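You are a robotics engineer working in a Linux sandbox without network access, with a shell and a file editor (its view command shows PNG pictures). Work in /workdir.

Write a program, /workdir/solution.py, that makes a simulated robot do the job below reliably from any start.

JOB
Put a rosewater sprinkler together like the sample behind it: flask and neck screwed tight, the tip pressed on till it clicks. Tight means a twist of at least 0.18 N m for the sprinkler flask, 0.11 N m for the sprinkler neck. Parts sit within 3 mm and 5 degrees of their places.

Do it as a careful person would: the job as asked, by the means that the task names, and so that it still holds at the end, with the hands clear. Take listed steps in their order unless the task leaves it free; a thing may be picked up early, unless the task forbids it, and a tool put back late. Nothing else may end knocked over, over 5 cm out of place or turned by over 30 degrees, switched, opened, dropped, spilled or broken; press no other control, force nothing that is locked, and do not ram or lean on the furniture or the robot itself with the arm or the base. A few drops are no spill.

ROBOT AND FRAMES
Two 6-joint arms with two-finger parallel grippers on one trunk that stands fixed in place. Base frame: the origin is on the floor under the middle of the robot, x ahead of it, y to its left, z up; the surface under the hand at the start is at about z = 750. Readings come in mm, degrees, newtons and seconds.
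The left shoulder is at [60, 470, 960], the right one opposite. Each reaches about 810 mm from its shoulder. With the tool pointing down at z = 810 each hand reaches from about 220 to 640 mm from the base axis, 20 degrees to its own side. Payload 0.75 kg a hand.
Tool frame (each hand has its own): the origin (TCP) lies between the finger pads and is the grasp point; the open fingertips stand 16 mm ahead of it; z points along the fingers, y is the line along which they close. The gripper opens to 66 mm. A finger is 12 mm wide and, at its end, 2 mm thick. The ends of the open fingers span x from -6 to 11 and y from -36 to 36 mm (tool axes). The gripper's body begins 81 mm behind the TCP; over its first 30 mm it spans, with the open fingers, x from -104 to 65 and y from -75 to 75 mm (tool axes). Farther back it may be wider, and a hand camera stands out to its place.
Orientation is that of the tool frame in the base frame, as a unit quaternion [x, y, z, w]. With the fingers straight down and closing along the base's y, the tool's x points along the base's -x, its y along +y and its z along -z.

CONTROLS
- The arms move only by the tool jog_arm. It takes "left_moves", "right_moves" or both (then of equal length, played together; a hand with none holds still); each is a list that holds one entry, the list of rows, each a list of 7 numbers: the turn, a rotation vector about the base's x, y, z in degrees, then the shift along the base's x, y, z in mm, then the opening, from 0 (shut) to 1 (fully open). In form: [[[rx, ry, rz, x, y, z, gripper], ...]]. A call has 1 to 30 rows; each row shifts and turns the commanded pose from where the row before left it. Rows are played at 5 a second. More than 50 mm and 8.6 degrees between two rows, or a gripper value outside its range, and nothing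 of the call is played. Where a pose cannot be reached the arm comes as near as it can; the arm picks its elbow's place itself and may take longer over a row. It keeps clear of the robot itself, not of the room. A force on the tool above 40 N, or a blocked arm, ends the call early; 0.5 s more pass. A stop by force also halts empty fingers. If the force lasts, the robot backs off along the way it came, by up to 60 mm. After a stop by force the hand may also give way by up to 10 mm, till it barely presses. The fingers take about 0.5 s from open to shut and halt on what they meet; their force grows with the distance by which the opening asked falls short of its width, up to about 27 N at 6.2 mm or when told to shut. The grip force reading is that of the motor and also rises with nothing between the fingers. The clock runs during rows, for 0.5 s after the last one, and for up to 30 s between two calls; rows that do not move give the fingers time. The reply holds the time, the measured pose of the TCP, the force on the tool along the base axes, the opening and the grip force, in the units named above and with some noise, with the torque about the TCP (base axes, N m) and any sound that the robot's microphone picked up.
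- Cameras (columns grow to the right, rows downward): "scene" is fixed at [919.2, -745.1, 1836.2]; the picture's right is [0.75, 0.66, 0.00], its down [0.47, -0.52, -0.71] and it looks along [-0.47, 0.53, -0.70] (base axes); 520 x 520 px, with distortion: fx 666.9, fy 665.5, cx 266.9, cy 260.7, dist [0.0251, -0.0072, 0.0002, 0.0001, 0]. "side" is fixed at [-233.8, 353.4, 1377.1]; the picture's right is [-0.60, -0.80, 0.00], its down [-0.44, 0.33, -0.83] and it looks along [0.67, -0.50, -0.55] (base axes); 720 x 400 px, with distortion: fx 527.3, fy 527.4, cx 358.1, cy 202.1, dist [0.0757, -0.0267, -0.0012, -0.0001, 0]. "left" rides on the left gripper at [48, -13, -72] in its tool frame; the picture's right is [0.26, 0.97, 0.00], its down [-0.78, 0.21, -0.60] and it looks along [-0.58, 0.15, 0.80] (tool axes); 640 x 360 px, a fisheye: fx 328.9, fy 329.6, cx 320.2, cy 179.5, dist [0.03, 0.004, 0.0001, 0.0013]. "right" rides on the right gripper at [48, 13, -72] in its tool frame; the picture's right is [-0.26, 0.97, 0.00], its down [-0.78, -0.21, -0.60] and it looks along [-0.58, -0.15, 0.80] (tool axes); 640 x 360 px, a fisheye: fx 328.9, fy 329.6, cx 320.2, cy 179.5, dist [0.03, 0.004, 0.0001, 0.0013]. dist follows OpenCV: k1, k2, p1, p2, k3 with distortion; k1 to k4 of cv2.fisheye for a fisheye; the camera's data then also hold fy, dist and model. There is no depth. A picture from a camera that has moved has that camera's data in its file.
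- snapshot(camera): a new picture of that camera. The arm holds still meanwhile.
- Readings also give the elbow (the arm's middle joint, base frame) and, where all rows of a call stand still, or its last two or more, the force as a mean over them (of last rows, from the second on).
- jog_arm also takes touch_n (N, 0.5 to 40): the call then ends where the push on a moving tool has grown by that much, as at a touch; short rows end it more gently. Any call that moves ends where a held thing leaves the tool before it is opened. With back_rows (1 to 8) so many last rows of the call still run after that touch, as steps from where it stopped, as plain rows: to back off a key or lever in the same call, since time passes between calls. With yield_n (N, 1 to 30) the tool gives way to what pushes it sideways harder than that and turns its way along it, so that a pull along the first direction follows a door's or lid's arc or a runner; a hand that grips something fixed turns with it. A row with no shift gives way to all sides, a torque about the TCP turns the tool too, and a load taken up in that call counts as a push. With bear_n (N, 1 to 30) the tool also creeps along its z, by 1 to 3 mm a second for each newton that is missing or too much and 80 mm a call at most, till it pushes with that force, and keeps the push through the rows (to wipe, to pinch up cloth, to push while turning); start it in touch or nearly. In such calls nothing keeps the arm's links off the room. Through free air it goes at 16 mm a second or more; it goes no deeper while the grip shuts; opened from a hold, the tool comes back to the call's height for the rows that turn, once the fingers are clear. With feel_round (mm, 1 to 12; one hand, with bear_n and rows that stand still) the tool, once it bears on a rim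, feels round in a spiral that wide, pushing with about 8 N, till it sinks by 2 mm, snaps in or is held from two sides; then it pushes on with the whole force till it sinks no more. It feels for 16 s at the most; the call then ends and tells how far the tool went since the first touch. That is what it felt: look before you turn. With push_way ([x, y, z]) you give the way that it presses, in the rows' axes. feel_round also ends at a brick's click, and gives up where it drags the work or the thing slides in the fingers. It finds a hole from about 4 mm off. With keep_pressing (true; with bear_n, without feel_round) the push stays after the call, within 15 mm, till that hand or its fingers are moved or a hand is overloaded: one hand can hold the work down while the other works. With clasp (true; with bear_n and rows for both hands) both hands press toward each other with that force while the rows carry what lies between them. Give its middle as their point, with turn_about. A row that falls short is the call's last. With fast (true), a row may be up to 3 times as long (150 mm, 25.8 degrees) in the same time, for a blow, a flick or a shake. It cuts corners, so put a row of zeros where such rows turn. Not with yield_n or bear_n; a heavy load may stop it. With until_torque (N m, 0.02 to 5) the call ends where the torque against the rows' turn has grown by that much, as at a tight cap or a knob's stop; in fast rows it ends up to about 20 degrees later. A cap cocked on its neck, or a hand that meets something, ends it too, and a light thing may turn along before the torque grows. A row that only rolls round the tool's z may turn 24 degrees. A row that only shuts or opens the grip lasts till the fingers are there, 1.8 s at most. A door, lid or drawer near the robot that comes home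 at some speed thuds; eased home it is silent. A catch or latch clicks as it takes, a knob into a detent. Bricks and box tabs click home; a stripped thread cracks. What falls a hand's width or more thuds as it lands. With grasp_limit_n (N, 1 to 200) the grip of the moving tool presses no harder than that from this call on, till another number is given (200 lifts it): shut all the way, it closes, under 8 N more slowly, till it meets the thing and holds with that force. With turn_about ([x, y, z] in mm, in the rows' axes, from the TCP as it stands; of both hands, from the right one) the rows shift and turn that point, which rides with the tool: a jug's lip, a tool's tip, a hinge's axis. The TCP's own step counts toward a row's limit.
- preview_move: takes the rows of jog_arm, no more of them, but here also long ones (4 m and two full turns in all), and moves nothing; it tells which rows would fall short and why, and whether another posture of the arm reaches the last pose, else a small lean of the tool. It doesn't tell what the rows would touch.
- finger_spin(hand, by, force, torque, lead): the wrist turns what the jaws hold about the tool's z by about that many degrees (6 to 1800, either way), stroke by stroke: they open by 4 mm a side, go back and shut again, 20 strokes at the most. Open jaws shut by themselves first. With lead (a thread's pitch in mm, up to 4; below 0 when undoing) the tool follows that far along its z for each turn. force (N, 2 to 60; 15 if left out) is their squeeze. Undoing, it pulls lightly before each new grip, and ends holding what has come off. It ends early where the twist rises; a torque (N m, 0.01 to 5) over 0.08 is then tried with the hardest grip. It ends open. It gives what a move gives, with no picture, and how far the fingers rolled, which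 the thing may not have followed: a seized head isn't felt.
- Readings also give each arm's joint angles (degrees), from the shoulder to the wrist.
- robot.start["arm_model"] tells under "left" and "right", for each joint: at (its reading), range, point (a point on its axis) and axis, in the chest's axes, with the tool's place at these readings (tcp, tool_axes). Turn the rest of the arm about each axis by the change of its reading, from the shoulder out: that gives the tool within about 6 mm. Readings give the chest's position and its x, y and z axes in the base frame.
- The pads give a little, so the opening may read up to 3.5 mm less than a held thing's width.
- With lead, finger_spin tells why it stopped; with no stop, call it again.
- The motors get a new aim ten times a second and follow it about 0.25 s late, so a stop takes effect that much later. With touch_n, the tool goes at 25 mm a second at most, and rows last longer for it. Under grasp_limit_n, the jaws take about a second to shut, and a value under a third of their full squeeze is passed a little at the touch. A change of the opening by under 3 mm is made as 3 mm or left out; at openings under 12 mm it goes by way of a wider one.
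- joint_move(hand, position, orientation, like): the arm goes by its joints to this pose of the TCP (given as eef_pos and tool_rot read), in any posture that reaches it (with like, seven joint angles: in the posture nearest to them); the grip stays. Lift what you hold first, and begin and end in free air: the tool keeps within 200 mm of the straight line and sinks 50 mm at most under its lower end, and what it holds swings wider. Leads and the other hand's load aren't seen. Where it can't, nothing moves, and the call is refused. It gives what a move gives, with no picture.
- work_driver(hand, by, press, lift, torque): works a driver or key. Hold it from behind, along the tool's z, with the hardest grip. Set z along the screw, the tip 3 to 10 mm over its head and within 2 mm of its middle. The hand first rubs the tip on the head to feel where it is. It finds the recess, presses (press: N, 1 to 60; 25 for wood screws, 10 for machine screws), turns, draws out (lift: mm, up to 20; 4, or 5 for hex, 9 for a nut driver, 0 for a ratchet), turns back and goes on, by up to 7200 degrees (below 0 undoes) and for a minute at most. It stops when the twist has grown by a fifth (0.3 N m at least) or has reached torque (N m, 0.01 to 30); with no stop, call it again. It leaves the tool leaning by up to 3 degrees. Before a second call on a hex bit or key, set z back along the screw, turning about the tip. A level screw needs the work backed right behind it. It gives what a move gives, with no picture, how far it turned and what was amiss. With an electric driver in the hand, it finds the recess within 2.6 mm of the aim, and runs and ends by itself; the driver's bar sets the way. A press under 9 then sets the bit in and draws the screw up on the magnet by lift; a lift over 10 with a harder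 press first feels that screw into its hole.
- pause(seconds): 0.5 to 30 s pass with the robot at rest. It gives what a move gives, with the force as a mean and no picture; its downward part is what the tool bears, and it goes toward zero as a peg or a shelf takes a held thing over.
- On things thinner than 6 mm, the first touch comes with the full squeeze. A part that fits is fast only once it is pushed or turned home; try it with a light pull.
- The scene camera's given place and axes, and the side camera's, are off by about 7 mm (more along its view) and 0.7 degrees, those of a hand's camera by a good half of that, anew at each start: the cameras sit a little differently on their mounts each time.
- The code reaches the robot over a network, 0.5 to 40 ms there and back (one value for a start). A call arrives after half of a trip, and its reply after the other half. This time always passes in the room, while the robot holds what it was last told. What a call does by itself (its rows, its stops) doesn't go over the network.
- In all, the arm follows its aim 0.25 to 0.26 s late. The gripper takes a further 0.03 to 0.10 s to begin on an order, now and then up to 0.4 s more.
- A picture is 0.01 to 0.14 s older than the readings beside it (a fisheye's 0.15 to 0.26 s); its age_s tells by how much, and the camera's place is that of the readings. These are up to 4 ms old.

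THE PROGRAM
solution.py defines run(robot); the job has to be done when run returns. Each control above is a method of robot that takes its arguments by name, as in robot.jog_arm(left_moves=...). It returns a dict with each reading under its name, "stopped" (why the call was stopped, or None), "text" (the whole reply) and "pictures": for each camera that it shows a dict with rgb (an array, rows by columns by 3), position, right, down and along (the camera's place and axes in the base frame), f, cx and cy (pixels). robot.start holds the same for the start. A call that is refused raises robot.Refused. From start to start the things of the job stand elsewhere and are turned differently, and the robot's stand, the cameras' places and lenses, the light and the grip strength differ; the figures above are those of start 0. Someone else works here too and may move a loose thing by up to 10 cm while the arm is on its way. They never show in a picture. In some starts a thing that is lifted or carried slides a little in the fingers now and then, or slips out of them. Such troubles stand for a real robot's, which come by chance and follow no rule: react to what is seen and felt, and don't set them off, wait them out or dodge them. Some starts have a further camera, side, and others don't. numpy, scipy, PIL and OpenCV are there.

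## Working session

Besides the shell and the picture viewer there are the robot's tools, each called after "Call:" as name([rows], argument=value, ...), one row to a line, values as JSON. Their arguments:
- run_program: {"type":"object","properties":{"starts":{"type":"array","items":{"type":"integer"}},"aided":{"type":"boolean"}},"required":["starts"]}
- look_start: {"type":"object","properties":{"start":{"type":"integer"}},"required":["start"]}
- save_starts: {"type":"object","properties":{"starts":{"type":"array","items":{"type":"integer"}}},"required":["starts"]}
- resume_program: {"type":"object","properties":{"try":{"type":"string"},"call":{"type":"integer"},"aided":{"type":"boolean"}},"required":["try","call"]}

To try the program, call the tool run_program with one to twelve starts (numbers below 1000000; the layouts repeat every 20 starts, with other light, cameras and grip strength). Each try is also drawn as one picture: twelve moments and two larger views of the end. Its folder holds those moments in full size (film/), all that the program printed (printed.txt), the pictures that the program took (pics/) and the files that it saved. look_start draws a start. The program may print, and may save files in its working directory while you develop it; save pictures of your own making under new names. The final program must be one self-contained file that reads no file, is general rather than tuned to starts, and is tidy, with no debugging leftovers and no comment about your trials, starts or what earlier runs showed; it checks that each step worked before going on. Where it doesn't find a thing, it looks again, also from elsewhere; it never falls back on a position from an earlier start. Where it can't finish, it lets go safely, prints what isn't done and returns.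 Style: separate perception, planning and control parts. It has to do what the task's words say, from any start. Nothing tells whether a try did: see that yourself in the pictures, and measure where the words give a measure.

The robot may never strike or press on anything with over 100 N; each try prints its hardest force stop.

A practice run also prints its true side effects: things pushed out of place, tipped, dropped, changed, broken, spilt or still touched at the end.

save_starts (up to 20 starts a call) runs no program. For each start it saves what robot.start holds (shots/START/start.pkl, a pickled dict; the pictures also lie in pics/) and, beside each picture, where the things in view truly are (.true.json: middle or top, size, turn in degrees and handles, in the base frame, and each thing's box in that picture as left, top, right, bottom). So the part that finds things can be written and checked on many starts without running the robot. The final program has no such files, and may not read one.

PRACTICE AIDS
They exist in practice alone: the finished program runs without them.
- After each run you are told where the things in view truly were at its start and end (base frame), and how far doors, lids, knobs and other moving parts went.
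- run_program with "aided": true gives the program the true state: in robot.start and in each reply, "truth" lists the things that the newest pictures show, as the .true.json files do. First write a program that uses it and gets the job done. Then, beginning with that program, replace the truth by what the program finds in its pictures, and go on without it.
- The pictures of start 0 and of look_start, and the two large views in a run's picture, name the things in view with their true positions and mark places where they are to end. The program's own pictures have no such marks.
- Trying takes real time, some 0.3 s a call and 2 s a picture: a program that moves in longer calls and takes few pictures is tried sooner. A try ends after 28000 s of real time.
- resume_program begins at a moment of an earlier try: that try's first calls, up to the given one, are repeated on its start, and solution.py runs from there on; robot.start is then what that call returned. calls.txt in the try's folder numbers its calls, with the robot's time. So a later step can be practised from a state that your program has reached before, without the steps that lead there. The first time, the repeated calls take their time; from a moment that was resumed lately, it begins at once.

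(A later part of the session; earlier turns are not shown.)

```bash
cd /workdir && cat src/c_eyes.py
```

```text
# ======================================================================== perception: finding things

def stances(name):
    """The ways in which a thing can rest on the table, as poses with the middle of its heart over the origin."""
    if name in BOARDS:
        return [pose(rotation=turn(UP * angle)) for angle in range(0, 360, 10)]
    return [np.eye(4)]


def probes(shape, frame, eye, pixel_angle):
    """Pairs of points just inside and just outside a shape's outline."""
    local_eye = inward(frame, eye)
    pixel = pixel_angle * np.linalg.norm(local_eye)
    points, tangents, normals, kind, material, _ = shape.edges(local_eye, 5 * pixel)
    keep = (kind == LIMB) & (material == shape.material) & ~shape.hides(local_eye, points, -0.25)
    across = unit(np.cross(tangents, points - local_eye))
    across *= np.sign((across * normals).sum(1, keepdims=True))
    depths = (3.0 * pixel, 8.0) if isinstance(shape, Board) else (2.0 * pixel,)
    return [outward(frame, np.vstack([(points + side * depth * across)[keep] for depth in depths])) for side in (-1, 1)]


def candidates(picture, camera, name, spots, count):
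    """The few poses over these spots of the table at which a thing's outline stands out best in a picture."""
    shape, ways = SHAPES[name], stances(name)
    filled = picture.material_at(camera, spots[:, None] + outward(ways[0], shape.heart), shape.material)[0]
    spots = spots[filled.mean(1) > 0.4]
    tiles, found = spots[:, :2] // 60, []
    for tile in np.unique(tiles, axis=0):
        near = spots[(tiles == tile).all(1)]
        for stance in ways:
            pair = probes(shape, shifted(stance, near.mean(0)), camera[:3, 3], 1 / picture.lens.focal[0])
            inner, outer = ((near - near.mean(0))[:, None] + points for points in pair)
            contrast = picture.contrast(camera, inner, outer, shape.material)[0].mean(1)
            found.append((contrast.max(), shifted(stance, near[contrast.argmax()])))
    chosen = []
    for contrast, frame in sorted(found, key=lambda entry: -entry[0]):
        if contrast > 0.15 and len(chosen) < count and all(np.abs(difference(frame, other)).max() > 25 for other in chosen):
            chosen.append(frame)
    return chosen


def spots_between(low, high, step=3.0):
    xs, ys = np.meshgrid(np.arange(low[0], high[0], step), np.arange(low[1], high[1], step))
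    return np.c_[xs.ravel(), ys.ravel(), np.full(xs.size, TABLE_Z)]


# How well a thing fits a picture at a pose, and the pins that lead a fit there.
Sighting = namedtuple("Sighting", "score frame pins")


class Eyes:
    """Keeps the belief up to date with the robot's readings and pictures."""
    ON_PEG = (0.3, 0.3, 0.01, 0.5, 0.5, 0.2)
    WORK_AREA = ((200, -480), (800, 480))
    FARTHEST_MOVE = 125.0
    MISFIT, GOOD_FIT, FEWEST_POINTS = 0.08, 0.16, 25
    PROMINENT = 0.33

    def __init__(self, robot):
        self.robot, self.belief = robot, Belief(robot.start)
        self.fits, self.missing, self.moved = {}, {*BOARDS, "foot", "sample"}, set()
        self.note(robot.start)

    def note(self, reply):
        self.reading = reply
        self.belief.follow({hand: chain.refine(chain.from_reading(reply[hand + "_joint angles"]), read_pose(reply, hand))
                            for hand, chain in self.belief.chains.items()})

    def picture(self, camera):
        belief = self.belief
        data = self.robot.snapshot(camera=camera)["pictures"][camera]
        joints = dict(belief.joints)
        if camera in HANDS:
            joints[camera] = belief.chains[camera].refine(joints[camera], given_pose(data) @ inverse(belief.mounts[camera]))
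            belief.follow(joints)
        return Picture(camera, data, joints, {hand: self.reading[hand + "_finger_gap"] for hand in HANDS})

    def look(self, camera):
        """Takes a picture and fits all things to it. Those that are missing or not in their places are sought."""
        belief, picture = self.belief, self.picture(camera)
        trial = belief.copy()
        self.fits = trial.observe(picture, list(belief.bodies))
        self.missing -= {name for name, (fit, count) in self.fits.items() if fit > self.GOOD_FIT and count > self.FEWEST_POINTS}
        wanted = [name for name in SHAPES if name in self.missing or self._doubtful(name)]
        found = {name: self.seek(picture, name) for name in wanted}
        self.missing -= {name for name in wanted if found[name]}
        if wanted:
            gone = [part for name in wanted if not found[name] and self.misfits(name) for part in belief.stack(name)]
            self.fits.update(belief.observe(picture, [name for name in belief.bodies if name not in gone], sum(found.values(), [])))
        else:
            belief.mean, belief.covariance = trial.mean, trial.covariance
        return picture

    def misfits(self, name):
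        """Whether the last picture should have shown a thing and did not. The collar is too like the felt to tell."""
        fit, count = self.fits.get(name, (0.0, 0))
        return name != "collar" and count >= self.FEWEST_POINTS and fit < self.MISFIT

    def _doubtful(self, name):
        body = self.belief.bodies.get(name)
        return body is not None and body.parent is None and any(map(self.misfits, self.belief.stack(name)))

    def refit(self, pictures):
        """Uses pictures once more, now that everything in them is roughly known."""
        belief, joints = self.belief, dict(self.belief.joints)
        belief.forget_certainty()
        for picture in pictures:
            belief.follow(picture.joints)
            belief.observe(picture, list(belief.bodies))
        belief.follow(joints)

    # ---------------------------------------------------------------- seeking

    def _stand(self, belief, name, frame):
        """Starts a thing anew, roughly at a pose on the table; a new board comes with its parts."""
        new = name not in belief.bodies
        belief.put(name, None, frame, (0.02, 0.02, 10.0 if name in BOARDS else 0.01, 40.0, 40.0, 0.1))
        if new and name in BOARDS:
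            for part, (along, height) in SHAPES[name].pegs.items():
                belief.put(part, name, pose([along, 0, height]), self.ON_PEG)

    def _sighting(self, picture, name, frame):
        """Fits a thing and all on it, starting from a pose; the part that stands out least gives the score."""
        trial = self.belief.copy()
        self._stand(trial, name, frame)
        fit, count = trial.observe(picture, trial.stack(name))[name]
        camera = trial.camera_frame(picture)[0]
        score = min(self._prominence(picture, trial, part) for part in trial.stack(name) if part != "collar" or part == name)
        if fit < self.GOOD_FIT or count < self.FEWEST_POINTS or not self._plausible(picture, trial, name):
            score = 0.0
        pins = [(name, point, picture.lens.project(inward(camera, outward(trial.pose(name), point))))
                for point in ([[60, 0, 10], [-60, 0, 10]] if name in BOARDS else [[0, 0, 10]])]
        return Sighting(score, frame, pins)

    @staticmethod
    def _prominence(picture, belief, name):
        """How clearly a body's material ends at its outline, from 0 to 1; 0 where too little of it is in view."""
        camera, shape = belief.camera_frame(picture)[0], SHAPES[name]
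        inner, outer = probes(shape, belief.pose(name), camera[:3, 3], 1 / picture.lens.focal[0])
        contrast, shown = picture.contrast(camera, inner, outer, shape.material)
        return contrast.sum() / max(shown.sum(), 0.75 * len(shown))

    def _plausible(self, picture, belief, name):
        """A foot stands on the bare table, and the sample's is the one that has a bead on it from the start."""
        if name not in ("foot", "sample"):
            return True
        camera, frame = belief.camera_frame(picture)[0], belief.pose(name)
        outer = probes(SHAPES["foot"], frame, camera[:3, 3], 1 / picture.lens.focal[0])[1]
        if picture.material_at(camera, outer[None], FELT)[0].mean() > 0.1 and name not in self.belief.bodies:
            return False
        return "bead" in belief.stack(name) or self._bears_bead(picture, belief, name) == (name == "sample")

    @staticmethod
    def _bears_bead(picture, belief, name):
        """Whether a foot has a bead on it, as the sample's has; None where the picture does not tell."""
        ring = outward(shifted(belief.pose(name), PARTS["bead"].home * UP), SHAPES["bead"].heart * [1.5, 1.5, 1])
        camera = belief.camera_frame(picture)[0]
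        copper, shown = picture.material_at(camera, ring[None], COPPER)
        brass = picture.material_at(camera, ring[None], BRASS)[0]
        return bool((copper > brass + 0.1).mean() > 0.2) if shown.all() else None

    def seek(self, picture, name):
        """Searches a picture for a thing on the table and starts it anew where it is found. Returns its pins."""
        belief, known = self.belief, name in self.belief.bodies
        place = belief.position(name) if known else None
        spots = spots_between(*((place - self.FARTHEST_MOVE, place + self.FARTHEST_MOVE) if known else self.WORK_AREA))
        frames = candidates(picture, belief.camera_frame(picture)[0], name, spots, 4)
        best = max((self._sighting(picture, name, frame) for frame in frames), key=lambda sighting: sighting.score, default=None)
        if best is None or best.score < self.PROMINENT:
            return []
        if known:
            shift = np.linalg.norm(best.frame[:3, 3] - place)
            doubt = np.sqrt(np.trace(belief.doubt(name, picture.camera, place)))
            if doubt > 5 and shift < 3 * doubt:
                return best.pins
            if shift > 5:
                self.moved.add(name)
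        self._stand(belief, name, best.frame)
        return best.pins
```

```bash
cd /workdir && cat src/d_planning.py
```

```text
# ======================================================================== planning

PAD = np.array([0.0, 0.0, 9.5])


def tool_axes(heading, tilt=0.0, roll=0.0):
    """The tool pointing down, then leaning so that it points toward the heading, then rolled about its own z."""
    return turn(UP * heading) @ turn([0, -tilt, 0]) @ np.diag([-1.0, 1.0, -1.0]) @ turn(UP * roll)


def grasp_pose(grip, frame, axes):
    """The tool's pose, with these axes, for a grip on a part that has this frame."""
    return pose(outward(frame, grip.height * UP) - axes @ PAD, axes)


def holding_pose(hold, bottom, axes):
    """The tool's pose, with about these axes, in which a part held so stands upright with its bottom at a point."""
    axes = rotation_onto(axes @ hold[:3, 2], UP) @ axes
    return pose(bottom - axes @ hold[:3, 3], axes)


def approach_gap(grip):
    return min(OPENING, grip.width + 24)


class Gripper:
    """Boxes (low corner, high corner) around a gripper, in its tool's axes."""
    BODY = np.array([[[30, -35, -111], [70, 35, -62]], [[-104, -75, -140], [65, 75, -81]],
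                     [[-55, -55, -240], [55, 55, -140]]], float)
    FINGER = np.array([[[-7, 0, 0], [12, 9, 17]], [[-14, 0, -20], [16, 18, 0]],
                       [[-23, 0, -45], [22, 32, -20]], [[-32, 0, -81], [30, 42, -45]]], float)

    @classmethod
    def fingers(cls, gap):
        one = cls.FINGER + [0, gap / 2, 0]
        return np.concatenate([one, np.sort(one * [1, -1, 1], axis=1)])

    @classmethod
    def skin(cls, tool):
        """Points all over an open gripper at this pose."""
        shares = np.array(list(product(np.linspace(0, 1, 5), repeat=3)))
        return outward(tool, np.vstack([low + shares * (high - low) for low, high in (*cls.BODY, *cls.fingers(OPENING))]))

    @staticmethod
    def around(shape, hold):
        heights = np.linspace(0, shape.height, 4)
        rings = [outward(hold, [[x * r, y * r, z] for x, y in ((1, 0), (0, 1), (-1, 0), (0, -1)) for z in (a, b)])
                 for a, b in zip(heights, heights[1:]) for r in [max(map(shape.radius_at, np.linspace(a, b, 5)))]]
        return np.array([[ring.min(0), ring.max(0)] for ring in rings])

    @staticmethod
    def distance(boxes, tool, points):
        """From the nearest point to the nearest box; below zero by how deep it lies inside."""
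        if not len(points):
            return np.inf
        beyond = np.abs(inward(tool, points)[:, None] - boxes.mean(1)) - (boxes[:, 1] - boxes[:, 0]) / 2
        return float((np.linalg.norm(np.maximum(beyond, 0), axis=2) + np.minimum(beyond.max(2), 0)).min())

    @staticmethod
    def lowest(boxes, tool):
        return float(tool[2, 3] + np.minimum(boxes[:, 0] * tool[2, :3], boxes[:, 1] * tool[2, :3]).sum(1).min())


class Room:
    """What a hand has to keep clear of: the known things, and whatever may stand around the work area."""
    FENCE_DISTANCE, FENCE_HEIGHT = 75.0, 215.0

    def __init__(self, belief, area, hands):
        self.points = {name: outward(belief.pose(name), body.shape.skin)
                       for name, body in belief.bodies.items() if belief.carrier(name) in (None, *hands)}
        self.points.update({hand: Gripper.skin(belief.pose(hand)) for hand in hands})
        self.fence = self._fence(area) if len(area) else []

    def _fence(self, area):
        ring = np.array([turn(UP * angle)[:2, 0] for angle in range(0, 360, 20)]) * self.FENCE_DISTANCE
        corners = cv2.convexHull((area[:, None] + ring).reshape(-1, 2).astype(np.float32))[:, 0]
        posts = np.vstack([np.linspace(a, b, int(np.linalg.norm(b - a) / 30) + 1, endpoint=False)
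                           for a, b in zip(corners, np.roll(corners, 1, axis=0))])
        return np.array([[x, y, TABLE_Z + z] for x, y in posts if x > area[:, 0].min() - 20
                         for z in np.linspace(35, self.FENCE_HEIGHT, 6)])

    def clearance(self, tool, gap, load=None, touching=()):
        """The fingers and their load may come close to the things that they are to touch; the rest may not."""
        front = Gripper.fingers(gap) if load is None else np.concatenate([Gripper.fingers(gap), load])
        others = [points for name, points in self.points.items() if name not in touching]
        return min(Gripper.distance(Gripper.BODY, tool, np.vstack(list(self.points.values()))),
                   Gripper.distance(front, tool, np.vstack(others)),
                   Gripper.lowest(Gripper.BODY, tool) - TABLE_Z - Board.felt_z,
                   np.inf if touching else Gripper.lowest(front, tool) - TABLE_Z - Board.felt_z)

    def risk(self, tool):
        return max(0.0, 15 - Gripper.distance(Gripper.BODY, tool, self.fence)) / 12


class Planner:
    """Chooses places, grips, views and ways. Poses are true ones; postures are joint angles as they will read."""
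    UPRIGHT_REACH = 548.0
    EASY_ELBOW = 58.0
    TILTS = (0, 12, 20, -20, 28, -28, 36, 44)
    LEAST_CLEARANCE = 6.0
    OVERVIEWS = ((400, 150, 0, 30), (420, 0, 10, 30), (380, 290, 0, 15), (540, 120, 20, 20), (300, 60, 0, 30))
    CLOSE_VIEWS = ((320, 15, 35), (290, 0, -35), (260, 25, 0))

    def __init__(self, belief):
        self.belief = belief
        self.area = np.zeros((0, 2))

    def mark_area(self):
        """The table is sure to be there between the places where the boards and the foot have stood."""
        belief = self.belief
        rim = [belief.position("foot")[:2] + SHAPES["foot"].radius * turn(UP * a)[:2, 0] for a in range(0, 360, 30)]
        corners = [outward(belief.pose(name), np.c_[SHAPES[name].corners, np.zeros(4)])[:, :2] for name in BOARDS]
        self.area = cv2.convexHull(np.vstack([self.area, rim, *corners]).astype(np.float32))[:, 0]

    def room(self, *hands):
        """The room as it stands, with these hands in it."""
        return Room(self.belief, self.area, hands)

    def heading(self, hand, point):
        return bearing(point - self.belief.chains[hand].shoulder)

    def reach(self, hand, point):
        return np.linalg.norm((point - self.belief.chains[hand].shoulder)[..., :2], axis=-1)

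    # ---------------------------------------------------------------- postures

    def posture(self, hand, goal, seed=None, spare=1.0):
        """The posture for a pose, or None where the arm would be stretched, at a limit or near a singular place."""
        chain = self.belief.chains[hand]
        if seed is None:
            heading = self.heading(hand, goal[:3, 3] - 200 * goal[:3, 2])
            roll = -bearing(tool_axes(heading).T @ rotation_onto(goal[:3, 2], -UP) @ goal[:3, 0])
            seed = np.array([heading, 25, 75, 0, 70, roll])
        joints = chain.solve(goal, seed)
        if joints is None:
            return None
        joints = joints - self.belief.joint_error(hand, joints - self.belief.joint_error(hand, joints))
        low = np.maximum(chain.limits[:, 0] + 3, [-175, -175, 24 + 14 * spare, -110, 8 + 12 * spare, -175])
        high = np.minimum(chain.limits[:, 1] - 3, [175, 175, 175, 110, 175, 175])
        return joints if (joints > low).all() and (joints < high).all() else None

    def pose_at(self, hand, joints):
        return self.belief.chains[hand].forward(joints + self.belief.joint_error(hand, joints))

    def line(self, hand, joints, goal, step):
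        """Postures along the straight way from a posture to a pose, or None."""
        start = self.pose_at(hand, joints)
        change = difference(goal, start)
        count = int(max(np.linalg.norm(change[3:]) / step, np.linalg.norm(change[:3]) / 5)) + 1
        path = [joints]
        for share in np.arange(1, count + 1) / count:
            between = pose(start[:3, 3] + share * change[3:], turn(share * change[:3]) @ start[:3, :3])
            path.append(self.posture(hand, between, path[-1], spare=0.0))
            if path[-1] is None:
                return None
        return path[1:]

    def above(self, hand, tool, height):
        """The pose at a height straight over another, leaning outward as far as it takes to reach there."""
        across = turn(UP * self.heading(hand, tool[:3, 3]))[:, 1]
        for lean in range(0, 41, 5):
            top = pose([*tool[:2, 3], height], turn(-lean * across) @ tool[:3, :3])
            if self.posture(hand, top, spare=0.7) is not None:
                break
        return top

    def _raised(self, hand, joints, height):
        tool = self.pose_at(hand, joints)
        return [] if tool[2, 3] > height - 5 else self.line(hand, joints, self.above(hand, tool, height), 22)

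    def route(self, hand, goal, gap, load=None):
        """Postures that lead up, across and down to a pose, no higher than it takes to stay clear of things."""
        start, end, room = self.belief.joints[hand], self.posture(hand, goal, spare=0.5), self.room(OTHER[hand])
        if end is None:
            return None
        heights = [self.pose_at(hand, joints)[2, 3] for joints in (start, end)]
        for height in np.arange(min(heights), 1140, 20):
            up, down = self._raised(hand, start, height), self._raised(hand, end, height)
            if up is None or down is None:
                break
            first, last = ([start, *up][-1], [end, *down][-1])
            across = np.linspace(first, last, int(np.abs((last - first) * [1, 1, 1, 0.7, 0.7, 0.4]).sum() / 4) + 3)
            tools = [self.pose_at(hand, joints) for joints in across]
            risks = [room.risk(tool) for tool in tools]
            if (max(risks) <= max(risks[0], risks[-1]) + 0.5
                    and min(room.clearance(tool, gap, load) for tool in tools) > 14):
                return [*up, *across[1:], *[end, *down][-2::-1]]
        return None

    # ---------------------------------------------------------------- grips

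    def _strain(self, hand, tool, rise, room, gap, touching):
        """The cost of working at a pose and of coming straight down to it from so much higher; None if it can't be."""
        joints = self.posture(hand, tool)
        if joints is None or self.posture(hand, shifted(tool, rise * UP), joints) is None:
            return None
        clearance = min(room.clearance(shifted(tool, share * rise * UP), gap, None, touching) for share in (0, 0.5, 1))
        if clearance < self.LEAST_CLEARANCE:
            return None
        return (max(0.0, 18 - clearance) / 5 + room.risk(tool) + max(0.0, self.EASY_ELBOW - joints[2]) / 12
                + abs(joints[3]) / 60 + abs(joints[5]) / 120)

    def _best_axes(self, hand, point, tilt, pose_for, rise, room, gap, touching):
        best = None
        for offset in sorted(range(-160, 161, 20), key=abs):
            if best and best[0] < abs(offset) / 150:
                break
            tool = pose_for(tool_axes(self.heading(hand, point) + offset, tilt))
            cost = self._strain(hand, tool, rise, room, gap, touching)
            if cost is not None and (best is None or cost < best[0]):
                best = cost, tool[:3, :3]
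        return best

    def taking(self, hand, part, tilt, room):
        """Cost and axes of the best way for a hand to take a standing part with this tilt, or None."""
        frame, grip = self.belief.pose(part), PARTS[part].carry
        touching = (*self.belief.stack(part), self.belief.bodies[part].parent or part)
        return self._best_axes(hand, frame[:3, 3], tilt, lambda axes: grasp_pose(grip, frame, axes), 30,
                               room, approach_gap(grip), touching)

    def putting(self, hand, part, hold, bottom, room):
        """Cost and axes of the best way to set a part, held so, down at a point, or None."""
        tilt = np.arctan2(-hold[0, 2], -hold[2, 2]) / DEG
        rise = 25 if part == "foot" else SHAPES[PARTS[part].base].height - PARTS[part].loose + 12
        return self._best_axes(hand, bottom, tilt, lambda axes: holding_pose(hold, bottom, axes), rise,
                               room, approach_gap(PARTS[part].carry), (part, *self.belief.stack("foot")))

    def grip(self, part, bottom, hands=HANDS):
        """The cost, hand and axes with which to take a part so that it can be put down at a point, or None."""
        room, best = self.room(), None
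        for tilt in self.TILTS:
            for hand in hands:
                cost = abs(tilt) / 20 + (0.7 if tilt and PARTS[part].thread else 0.0)
                farthest = max(self.reach(hand, bottom), self.reach(hand, self.belief.position(part)))
                if (best and best[0] < cost) or farthest > 595 + 205 * np.sin(abs(tilt) * DEG):
                    continue
                hold = inverse(grasp_pose(PARTS[part].carry, np.eye(4), tool_axes(0, tilt)))
                putting = self.putting(hand, part, hold, bottom, room)
                taking = putting and self.taking(hand, part, tilt, room)
                if taking and (best is None or cost + putting[0] + taking[0] < best[0]):
                    best = cost + putting[0] + taking[0], hand, taking[1]
        return best

    # ---------------------------------------------------------------- places

    def driver(self, point):
        """The hand that can best stand upright over a point to screw there, or None."""
        hand = min(HANDS, key=lambda hand: self.reach(hand, point))
        return hand if self.reach(hand, point) < self.UPRIGHT_REACH + 12 else None

    def sites(self):
        """Free spots that the foot can be slid to and where a hand can screw, the best first."""
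        belief, low, high = self.belief, self.area.min(0), self.area.max(0)
        spots = np.array([[x, y, TABLE_Z] for x in np.arange(low[0], high[0], 6) for y in np.arange(low[1], high[1], 6)])
        spots = np.vstack([belief.position("foot"), spots])
        table = cv2.convexHull(np.float32([*self.area, low, [low[0], high[1]]]))
        inside = np.array([cv2.pointPolygonTest(table, (float(x), float(y)), True) for x, y, _ in spots])
        ways = np.linspace(spots[0], spots, 16)
        along = np.min([np.linalg.norm(np.maximum(np.abs(inward(belief.pose(name), ways)[..., :2]) - SHAPES[name].half, 0), axis=2)
                        for name in BOARDS], axis=0) - SHAPES["foot"].radius
        free, passable = along[-1], along.min(0) >= min(8.0, along[0, 0] - 0.5)
        reach = {hand: self.reach(hand, spots) for hand in HANDS}
        near, far = np.minimum(*reach.values()), np.maximum(*reach.values())
        cost = (np.maximum(near - 515, 0) / 20 + np.maximum(far - 600, 0) / 50 + np.maximum(25 - free, 0) / 10
                + np.maximum(36 - inside, 0) / 10 + np.linalg.norm(spots - spots[0], axis=1) / 300)
        cost[1:] += 1.0
        for part in list(PARTS)[1:]:
            if part not in belief.stack("foot"):
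                cost += np.maximum(125 - np.linalg.norm((spots - belief.position(part))[:, :2], axis=1), 0) / 40
        fits = (near < self.UPRIGHT_REACH) & (far < 700) & (inside > 20) & (free > 10) & passable
        if "sample" in belief.bodies:
            fits &= np.linalg.norm(spots - belief.position("sample"), axis=1) > 165
        return spots[fits][np.argsort(cost[fits])]

    # ---------------------------------------------------------------- views

    def view(self, hand, point, distance, tilt=0.0, offset=0.0, sight=22.0):
        """The tool's pose from which its camera has a point so many degrees off the way that the fingers point."""
        axes = tool_axes(self.heading(hand, point) + offset, tilt)
        line = axes @ [-np.sin(sight * DEG), 0, np.cos(sight * DEG)]
        return pose(point - distance * line - axes @ self.belief.mounts[hand][:3, 3], axes)

    def overviews(self, hand):
        """Poses high over the table from which a hand sees its side of it, the most telling ones first."""
        side = 1 if hand == "left" else -1
        views = [self.view(hand, np.array([x, y * side, TABLE_Z]), 400, tilt, offset * side) for x, y, tilt, offset in self.OVERVIEWS]
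        return [view for view in views if self.posture(hand, view) is not None]

    def close_views(self, hand, point):
        """Poses from which a hand sees a point from nearer, from unlike sides."""
        room = self.room(OTHER[hand])
        views = [self.view(hand, point, distance, tilt, offset) for distance, tilt, offset in self.CLOSE_VIEWS]
        return [view for view in views if self.posture(hand, view) is not None and room.clearance(view, OPENING) > 30]

    def lookout(self, hand, point):
        """A pose from which a hand watches the other one work at a point, across that one's own view; or None."""
        room, worker, views = self.room(OTHER[hand]), self.belief.pose(OTHER[hand]), []
        for distance, tilt, offset in product((220, 260, 300, 340), (34, 26, 18, 10), range(-45, 46, 15)):
            tool = self.view(hand, point, distance, tilt, offset, sight=36.0)
            alike = abs(unit(tool[:2, 0]) @ unit(worker[:2, 0]))
            views.append((distance / 80 - tilt / 16 + abs(offset) / 90 + 2 * alike ** 2 + 3 * room.risk(tool), tool))
        for _, tool in sorted(views, key=lambda view: view[0]):
            if room.clearance(tool, OPENING) > 40 and self.posture(hand, tool) is not None:
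                return tool
        return None
```

```bash
cd /workdir && cat src/e_control.py
```

```text
# ======================================================================== control: one arm

class Arm:
    """Drives one arm to true poses, making up for the sag and the dead bands of its soft joints."""
    DEAD_BAND = np.array([0.14, 0.85, 0.2, 0.08, 0.15, 0.1])
    FINEST = np.array([0.04, 0.06, 0.06, 0.08, 0.08, 0.1])
    STIFFNESS = np.array([1.5, 3.5, 3.5, 0.5, 1.2, 0.3])
    WRIST_FRICTION = 0.04

    def __init__(self, hand, robot, eyes, planner):
        self.hand, self.robot, self.eyes, self.planner = hand, robot, eyes, planner
        self.belief, self.chain = eyes.belief, eyes.belief.chains[hand]
        side = 1 if hand == "left" else -1
        self.home = pose([250, 300 * side, 1080], tool_axes(-40 * side))
        self.command, self.command_known = read_pose(eyes.reading, hand), False
        self.sag = np.array([0.0, -1.0, -0.3, 0.0, 0.0, 0.0])
        self.opening = min(1.0, self.read("finger_gap") / OPENING)

    def read(self, name):
        return self.eyes.reading[self.hand + "_" + name]

    @property
    def joints(self):
        return self.belief.joints[self.hand]

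    @property
    def tool(self):
        return self.belief.pose(self.hand)

    def jump(self, command):
        """Goes to a pose by the joints, after which the commanded pose is known exactly."""
        like = self.chain.to_reading(self.joints)
        try:
            reply = self.robot.joint_move(hand=self.hand, position=command[:3, 3].tolist(), like=like,
                                          orientation=Rotation.from_matrix(command[:3, :3]).as_quat().tolist())
        except self.robot.Refused:
            return
        self.eyes.note(reply)
        self.command, self.command_known = command, not reply["stopped"]

    def recover_command(self):
        """A stop leaves the commanded pose unknown; this, in free air, makes it known again."""
        if not self.command_known:
            self.jump(self.command)

    def _play(self, commands, rest=0, **options):
        """Plays commanded poses as rows, then so many rows that stand still. Returns why it was stopped, if it was."""
        commands = [*commands, *[[self.command, *commands][-1]] * rest]
        for first in range(0, len(commands), 30):
            batch = [self.command, *commands[first:first + 30]]
            rows = [[*difference(b, a).tolist(), self.opening] for a, b in zip(batch, batch[1:])]
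            reply = self.robot.jog_arm(**{self.hand + "_moves": [rows]}, **options)
            self.eyes.note(reply)
            self.command = batch[-1]
            if reply["stopped"]:
                self.command, self.command_known = self.chain.forward(self.joints + self.sag), False
                return reply["stopped"]
        return None

    def _follow(self, path, push=0.0, free=True, rest=0):
        if path is None:
            raise Setback(f"the {self.hand} hand finds no way")
        path = np.array(path)
        steps = np.diff([self.joints, *path], axis=0)
        bend = self.chain.forward_rates(path[-1])[1][5] / DEG / 1000 * -push / self.STIFFNESS
        ways = np.where(np.abs(bend) > 0.05, np.sign(bend), np.clip(steps * len(path) / self.FINEST, -1, 1))
        aims = [self.command, *(self.chain.forward(aim) for aim in path + self.sag + bend + ways * self.DEAD_BAND)]
        commands = []
        for a, b in zip(aims, aims[1:]):
            change = difference(b, a)
            count = int(max(np.linalg.norm(change[3:]) / 45, np.linalg.norm(change[:3]) / 8)) + 1
            commands += [pose(a[:3, 3] + share * change[3:], turn(share * change[:3]) @ a[:3, :3])
                         for share in np.arange(1, count + 1) / count]
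        stopped = self._play(commands, rest)
        if stopped:
            raise Setback(f"the {self.hand} arm was stopped: {stopped}")
        if free:
            gain = 0.8 if np.abs(steps[:, :5].sum(0)).max() > 4 else 0.35
            self.sag = np.clip(self.sag + gain * np.abs(ways[-1]) * (path[-1] - self.joints), -4, 4)

    def go(self, goal, step=12.0, **manner):
        """Goes straight to a pose; push (N) adds a downward force, and free tells that nothing is being touched."""
        self._follow(self.planner.line(self.hand, self.joints, goal, step), **manner)

    def travel(self, goal, load=None):
        """Goes to a pose over whatever is in the way and comes to rest there."""
        self._follow(self.planner.route(self.hand, goal, self.read("finger_gap"), load), rest=2)
        self.recover_command()

    def settle(self, goal, leeway, tolerance=0.6, tries=4):
        """Corrects until the tool is at a pose, or up to so much above or below it."""
        for _ in range(tries):
            miss = difference(goal, self.tool)
            if np.linalg.norm(miss[3:5]) < tolerance and abs(miss[5]) < leeway and np.abs(miss[:2]).max() < tolerance:
                return
            self.go(shifted(goal, -miss[5] * UP) if 0 < miss[5] < leeway else goal, step=2.0)

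    def press(self, force, goal=None):
        """Bears down with about this force where the tool stands; zero takes the force off."""
        self.go(self.tool if goal is None else goal, push=force, free=False, rest=1)

    def roll(self, angle, step=20.0, rest=0, **options):
        """Turns the tool about its own z. Returns why it was stopped, if it was."""
        count = int(abs(angle) / step) + 1
        return self._play([self.command @ pose(rotation=turn(UP * angle * k / count)) for k in range(1, count + 1)],
                          rest, **options)

    def twist(self, readings):
        """The mean twist that the tool exerts about its z, less the wrist's own friction."""
        torques = [self.read("torque")]
        while len(torques) < readings:
            self._play([], rest=1)
            torques.append(self.read("torque"))
        return -np.mean(torques, axis=0) @ self.tool[:3, 2] - self.WRIST_FRICTION

    def set_gap(self, gap):
        self.opening = float(min(1.0, gap / OPENING))
        self._play([], rest=4)


# ======================================================================== control: the job

class Assembler:
    """Carries out the steps of the job and checks each of them."""
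    ON_TABLE = (0.02, 0.02, 0.01, 2.0, 2.0, 0.1)
    ON_STUD = (0.7, 0.7, 0.01, 0.4, 0.4, 1.5)
    IN_HAND = (1.5, 1.5, 0.01, 0.8, 0.8, 0.7)
    NUDGED = (0, 0, 0, 1.5, 1.5, 0)
    FOOT_WEIGHT = 4.0
    STROKE_START, STROKE_END = 160.0, -150.0
    FREE_TURN = 1050.0
    MOST_SETBACKS = 10

    def __init__(self, robot):
        self.eyes = Eyes(robot)
        self.belief = self.eyes.belief
        self.planner = Planner(self.belief)
        self.arms = {hand: Arm(hand, robot, self.eyes, self.planner) for hand in HANDS}
        self.to_do = list(PARTS)[1:]
        self.turned = {}

    def held(self, hand):
        return next((name for name, body in self.belief.bodies.items() if body.parent == hand), None)

    def load(self, hand):
        part = self.held(hand)
        return Gripper.around(SHAPES[part], self.belief.relative(part, hand)) if part else None

    def park(self, hand):
        arm = self.arms[hand]
        if np.linalg.norm((arm.tool - arm.home)[:3, 3]) > 40:
            arm.travel(arm.home, self.load(hand))

    def use(self, hand):
        """The arm of a hand, with the other one out of its way."""
        self.park(OTHER[hand])
        return self.arms[hand]

    def height(self, part):
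        return self.belief.relative(part, PARTS[part].base)[2, 3]

    def top(self, name):
        return max(outward(self.belief.pose(upper), SHAPES[upper].skin)[:, 2].max() for upper in self.belief.stack(name))

    # ---------------------------------------------------------------- looking

    def see(self, cameras, *needed):
        """Looks through these cameras and makes sure that the needed things are still where they were."""
        eyes = self.eyes
        for camera in cameras:
            eyes.moved.clear()
            eyes.look(camera)
            for name in needed:
                if any(name in self.belief.stack(mover) for mover in eyes.moved):
                    raise Setback(f"the {name} has been moved")
                if eyes.misfits(name):
                    raise Setback(f"the {name} is not where it was")

    def survey(self):
        """Finds the things from above, then learns the errors of both arms and cameras from nearer views."""
        eyes, belief, pictures = self.eyes, self.belief, []
        for views in (slice(2), slice(2, None)):
            for hand in HANDS:
                for view in self.planner.overviews(hand)[views]:
                    if views.stop or eyes.missing - {"sample"}:
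                        self.use(hand).travel(view, self.load(hand))
                        pictures.append(eyes.look(hand))
        if eyes.missing - {"sample"}:
            raise Setback("not found: " + ", ".join(eyes.missing))
        self.planner.mark_area()
        for hand, board in zip(HANDS[::-1], BOARDS[::-1]):
            arm = self.use(hand)
            for view in self.planner.close_views(hand, (2 * belief.position(board) + belief.position("foot")) / 3):
                arm.travel(view, self.load(hand))
                pictures.append(eyes.look(hand))
        if not eyes.moved:
            eyes.refit(pictures)

    # ---------------------------------------------------------------- taking

    def check_grip(self, arm, part, grip=None):
        if not -4.5 < arm.read("finger_gap") - (grip or PARTS[part].carry).width < 1.5:
            raise Setback(f"the {part} is not in the {arm.hand} hand")

    def hover(self, arm, part, grip, axes):
        """Goes with open fingers to just over a part, stopping to look before it sinks among its neighbours."""
        def over(height):
            return self.planner.above(arm.hand, grasp_pose(grip, self.belief.pose(part), axes), height)
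        arm.set_gap(approach_gap(grip))
        lowest = max(self.top(part) + 35, grasp_pose(grip, self.belief.pose(part), axes)[2, 3] + 45)
        highest = max(lowest, self.top(self.belief.bodies[part].parent or part) + 35)
        arm.travel(over(highest))
        self.see([arm.hand], part)
        for height in np.linspace(highest, lowest, round((highest - lowest) / 30) + 1)[1:]:
            arm.go(over(height), rest=2)
            self.see([arm.hand], part)

    def close_in(self, arm, part, grip, axes):
        """Comes down around a standing part, looking on the way, and shuts the fingers on it."""
        def grasp(rise):
            return shifted(grasp_pose(grip, self.belief.pose(part), axes), rise * UP)
        for rise in (22, 7):
            arm.go(grasp(rise), rest=2)
            self.see([arm.hand], part)
        arm.settle(grasp(0), 1.2)
        arm.set_gap(0)
        self.check_grip(arm, part, grip)

    def grasp(self, part, bottom):
        """Shuts a free hand on a part in a way that lets it bring the part to a point. Returns the arm."""
        choice = self.planner.grip(part, bottom, [hand for hand in HANDS if not self.held(hand)])
        if choice is None:
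            raise Setback(f"no grip for the {part} is in reach")
        _, hand, axes = choice
        arm = self.use(hand)
        self.hover(arm, part, PARTS[part].carry, axes)
        self.close_in(arm, part, PARTS[part].carry, axes)
        return arm

    def take(self, part):
        arm = self.grasp(part, outward(self.belief.pose(PARTS[part].base), PARTS[part].loose * UP))
        self.belief.hand_over(part, arm.hand, self.IN_HAND)
        self.see([arm.hand])
        start = arm.tool
        arm.go(shifted(start, 20 * UP), step=3, free=False)
        arm.go(shifted(start, 34 * UP), step=5, rest=2)
        self.check_grip(arm, part)
        self.belief.loosen(part, self.IN_HAND)
        self.see([arm.hand], part)

    # ---------------------------------------------------------------- putting

    def putting_axes(self, arm, part, hold, bottom):
        putting = self.planner.putting(arm.hand, part, hold, bottom, self.planner.room())
        if putting is None:
            raise Setback(f"the {part} cannot be put down as it is held")
        return putting[1]

    def rise(self, arm):
        """Goes straight up until the fingers and their load are over what stands beneath them."""
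        belief, start, load = self.belief, arm.tool, self.load(arm.hand)
        boxes = Gripper.fingers(arm.read("finger_gap")) if load is None else np.concatenate([Gripper.fingers(0), load])
        tops = [self.top(name) for name in PARTS if name in belief.bodies and belief.carrier(name) is None
                and np.linalg.norm((belief.position(name) - start[:3, 3])[:2]) < 45]
        climb = max(tops, default=TABLE_Z) + 10 - Gripper.lowest(boxes, start)
        if climb > 0:
            arm.go(shifted(start, min(climb, 12 if load is None else 30) * UP), step=6, free=False)
            arm.go(self.planner.above(arm.hand, arm.tool, start[2, 3] + max(climb, 15)), rest=2)

    def let_go(self, arm):
        arm.press(0)
        arm.set_gap(arm.read("finger_gap") + 26)
        self.rise(arm)

    def move_foot(self, site):
        """Slides the foot, by the top part that holds it, over the table: it is too heavy to be lifted at arm's length."""
        belief = self.belief
        handle = [name for name in belief.stack("foot") if name not in ("collar", "tip")][-1]
        bottom = site + belief.position(handle) - belief.position("foot")
        arm = self.grasp(handle, bottom)
        hold = belief.relative(handle, arm.hand)
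        axes = self.putting_axes(arm, handle, hold, bottom)
        belief.hand_over("foot", arm.hand, self.IN_HAND)
        try:
            arm.go(holding_pose(hold, bottom, axes), step=5, push=-self.FOOT_WEIGHT, free=False, rest=1)
            self.trace(arm, "foot")
            self.check_grip(arm, handle)
            arm.go(holding_pose(hold, bottom - UP, axes), step=2, free=False, rest=1)
        finally:
            belief.put("foot", None, pose([*belief.position("foot")[:2], TABLE_Z]), self.ON_TABLE)
        self.let_go(arm)
        self.see([arm.hand], "foot")

    def site_foot(self):
        """Brings the foot to where the hands can work on it. Once it bears parts, it is moved only if it has to be."""
        place, sites = self.belief.position("foot"), self.planner.sites()
        if self.planner.driver(place) and (len(self.belief.stack("foot")) > 1 or not len(sites)):
            return
        if not len(sites):
            raise Setback("there is no room in reach for the foot")
        if np.linalg.norm(sites[0] - place) > 10:
            self.move_foot(sites[0])

    def watch(self, arm, point):
        """Brings the other hand to where it sees a point from the side. Returns the cameras that see the point."""
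        other = self.arms[OTHER[arm.hand]]
        lookout = self.planner.lookout(other.hand, point)
        if lookout is None:
            return [arm.hand]
        other.travel(lookout)
        return [arm.hand, other.hand]

    def put_on(self, arm, part):
        """Lowers a held part over the stud of its base until it rests. Returns the cameras that see it there."""
        belief, base, rest = self.belief, PARTS[part].base, PARTS[part].loose
        entry = SHAPES[base].height
        axes = self.putting_axes(arm, part, belief.relative(part, arm.hand), belief.position(base) + rest * UP)

        def over(height):
            return holding_pose(belief.relative(part, arm.hand), outward(belief.pose(base), height * UP), axes)

        def look(loosen=True):
            self.check_grip(arm, part)
            if loosen:
                belief.loosen(part, self.IN_HAND)
                belief.loosen("foot", self.NUDGED)
            self.see(cameras, part, "foot")
            self.trace(arm, part)

        self.park(OTHER[arm.hand])
        arm.travel(self.planner.above(arm.hand, over(entry), over(entry + 30)[2, 3]), self.load(arm.hand))
        cameras = self.watch(arm, outward(belief.pose(base), entry * UP))
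        look()
        for _ in range(6):
            arm.go(over(entry + 14), step=5, rest=2)
            look(loosen=False)
            arm.go(over(entry + 7), step=2, rest=2)
            look(loosen=False)
            arm.settle(over(entry + 3.5), 2.2)
            arm.go(over(entry - 4), step=1.5, free=False, rest=1)
            self.trace(arm, part)
            for push in (0, 1.5, 3):
                if self.height(part) > rest + 0.5 and (push < 2 or self.height(part) < entry - 3):
                    deepest = rest - 1 if self.height(part) < entry - 3 else self.height(part) - 3
                    arm.go(over(deepest), step=2, push=push, free=False, rest=1)
                    self.trace(arm, part)
            look()
            if self.height(part) < rest + 1.5:
                self.seat(part, rest)
                return cameras
            arm.go(shifted(arm.tool, (entry + 16 - self.height(part)) * UP), step=3, free=False, rest=2)
            look()
        raise Setback(f"the {part} does not go onto the {base}")

    def seat(self, part, height):
        self.belief.put(part, PARTS[part].base, pose(height * UP), self.ON_STUD)
        self.belief.loosen("foot", self.NUDGED)

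    # ---------------------------------------------------------------- screwing

    def screw(self, part, holder):
        """Turns a part that rests on its thread until it is tight, taking hold anew for each stroke of the wrist."""
        belief, grip = self.belief, PARTS[part].thread.grip
        self.turned.setdefault(part, 0.0)
        if holder and holder.hand == self.planner.driver(belief.position("foot")) and angle_between(holder.tool[:3, 2], -UP) < 2.5:
            self.spin(holder, part)
        if holder:
            self.let_go(holder)
            self.see([holder.hand], part)
        self.site_foot()
        arm = self.use(self.planner.driver(belief.position("foot")))
        heading = self.planner.heading(arm.hand, belief.position("foot"))
        if arm is not holder:
            self.hover(arm, part, grip, tool_axes(heading))
        arm.set_gap(approach_gap(grip))
        for _ in range(8):
            arm.go(shifted(grasp_pose(grip, belief.pose(part), tool_axes(heading + arm.joints[5])), 26 * UP))
            arm.recover_command()
            arm.roll(arm.joints[5] - self.STROKE_START)
            self.close_in(arm, part, grip, tool_axes(heading + self.STROKE_START))
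            if self.spin(arm, part) and self.tighten(arm, part):
                self.let_go(arm)
                self.seat(part, PARTS[part].home)
                return arm
            arm.press(0)
            arm.set_gap(approach_gap(grip))
            arm.go(shifted(arm.tool, 10 * UP), step=6, free=False)
        raise Setback(f"the {part} does not get tight")

    def spin(self, arm, part):
        """Turns a gripped part quickly along the free length of its thread. Returns whether the wrist can go on to tighten."""
        start, loose, home = arm.joints[5], PARTS[part].loose, PARTS[part].home
        angle, stopped = min(start - self.STROKE_END, self.FREE_TURN - self.turned[part]), None
        if angle > 10:
            arm.press(4)
            stopped = arm.roll(angle, until_torque=0.1)
            self.turned[part] = self.FREE_TURN if stopped else self.turned[part] + angle
            self.trace(arm, part, self.turned[part])
        self.seat(part, loose + (home - loose) * self.turned[part] / self.FREE_TURN)
        return not stopped and arm.joints[5] > self.STROKE_END + 80

    def tighten(self, arm, part):
        """Turns a gripped part in small steps until the twist is well over what is needed or grows no more."""
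        grip, needed, push = PARTS[part].thread
        twist, strains = 0.0, []
        arm.press(push)
        while arm.joints[5] > self.STROKE_END and len(strains) < 14:
            if arm.roll(8.0 if twist < 0.4 * needed else 3.0, rest=2):
                return False
            self.check_grip(arm, part, grip)
            twist = arm.twist(1)
            if twist > 0.5 * needed or len(strains) > 1:
                twist = arm.twist(5)
                strains += [twist] * bool(twist > 0.5 * needed)
            self.trace(arm, part, 'twist %.3f' % twist)
            if twist > 1.3 * needed + 0.03:
                return True
        return len(strains) > 2 and np.mean(sorted(strains)[-3:]) > needed + 0.03

    # ---------------------------------------------------------------- pressing

    def press_home(self, part, holder):
        """Pushes a part down, harder and harder, until it clicks."""
        arm = holder or self.grasp(part, self.belief.position(part))
        start, clicked = arm.tool, False
        for force in (6, 9, 11, 13, 15, 17):
            arm.press(force, pose([*start[:2, 3], arm.tool[2, 3]], start[:3, :3]))
            self.trace(arm, part, force)
            clicked = any(sound in self.eyes.reading["text"] for sound in ("snap", "click"))
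            if clicked:
                self.seat(part, PARTS[part].home)
                break
        self.let_go(arm)
        if not clicked:
            raise Setback(f"the {part} does not click")

    # ---------------------------------------------------------------- the whole

    def fit(self, part):
        """Brings a part from wherever it is to its place and fastens it."""
        belief, holder, cameras = self.belief, None, []
        if part not in belief.stack("foot"):
            self.site_foot()
            if not belief.carrier(part):
                self.take(part)
            holder = self.arms[belief.carrier(part)]
            cameras = self.put_on(holder, part)
        if PARTS[part].thread:
            arm = self.screw(part, holder)
            cameras = self.watch(arm, belief.position(part))
        elif PARTS[part].home < PARTS[part].loose:
            self.press_home(part, holder)
        elif holder:
            self.let_go(holder)
        self.see(cameras, part)
        self.trace(self.arms["left"], part, "FITTED")
        if abs(self.height(part) - PARTS[part].home) > 2.5:
            raise Setback(f"the {part} does not sit in its place")

    def withdraw(self):
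        """Gets both hands clear of the work; what one of them carries stays in it."""
        for arm in self.arms.values():
            if self.held(arm.hand):
                self.rise(arm)
            else:
                self.let_go(arm)
        for hand in sorted(HANDS, key=lambda hand: -self.arms[hand].tool[2, 3]):
            self.park(hand)

    def assemble(self):
        for arm in self.arms.values():
            arm.jump(arm.home)
        for attempt in range(self.MOST_SETBACKS):
            try:
                if attempt:
                    self.withdraw()
                self.survey()
                while self.to_do:
                    self.fit(self.to_do[0])
                    self.to_do.pop(0)
                self.withdraw()
                return
            except Setback as setback:
                print(f"Setback: {setback}.")

    def trace(self, *args):
        pass
```

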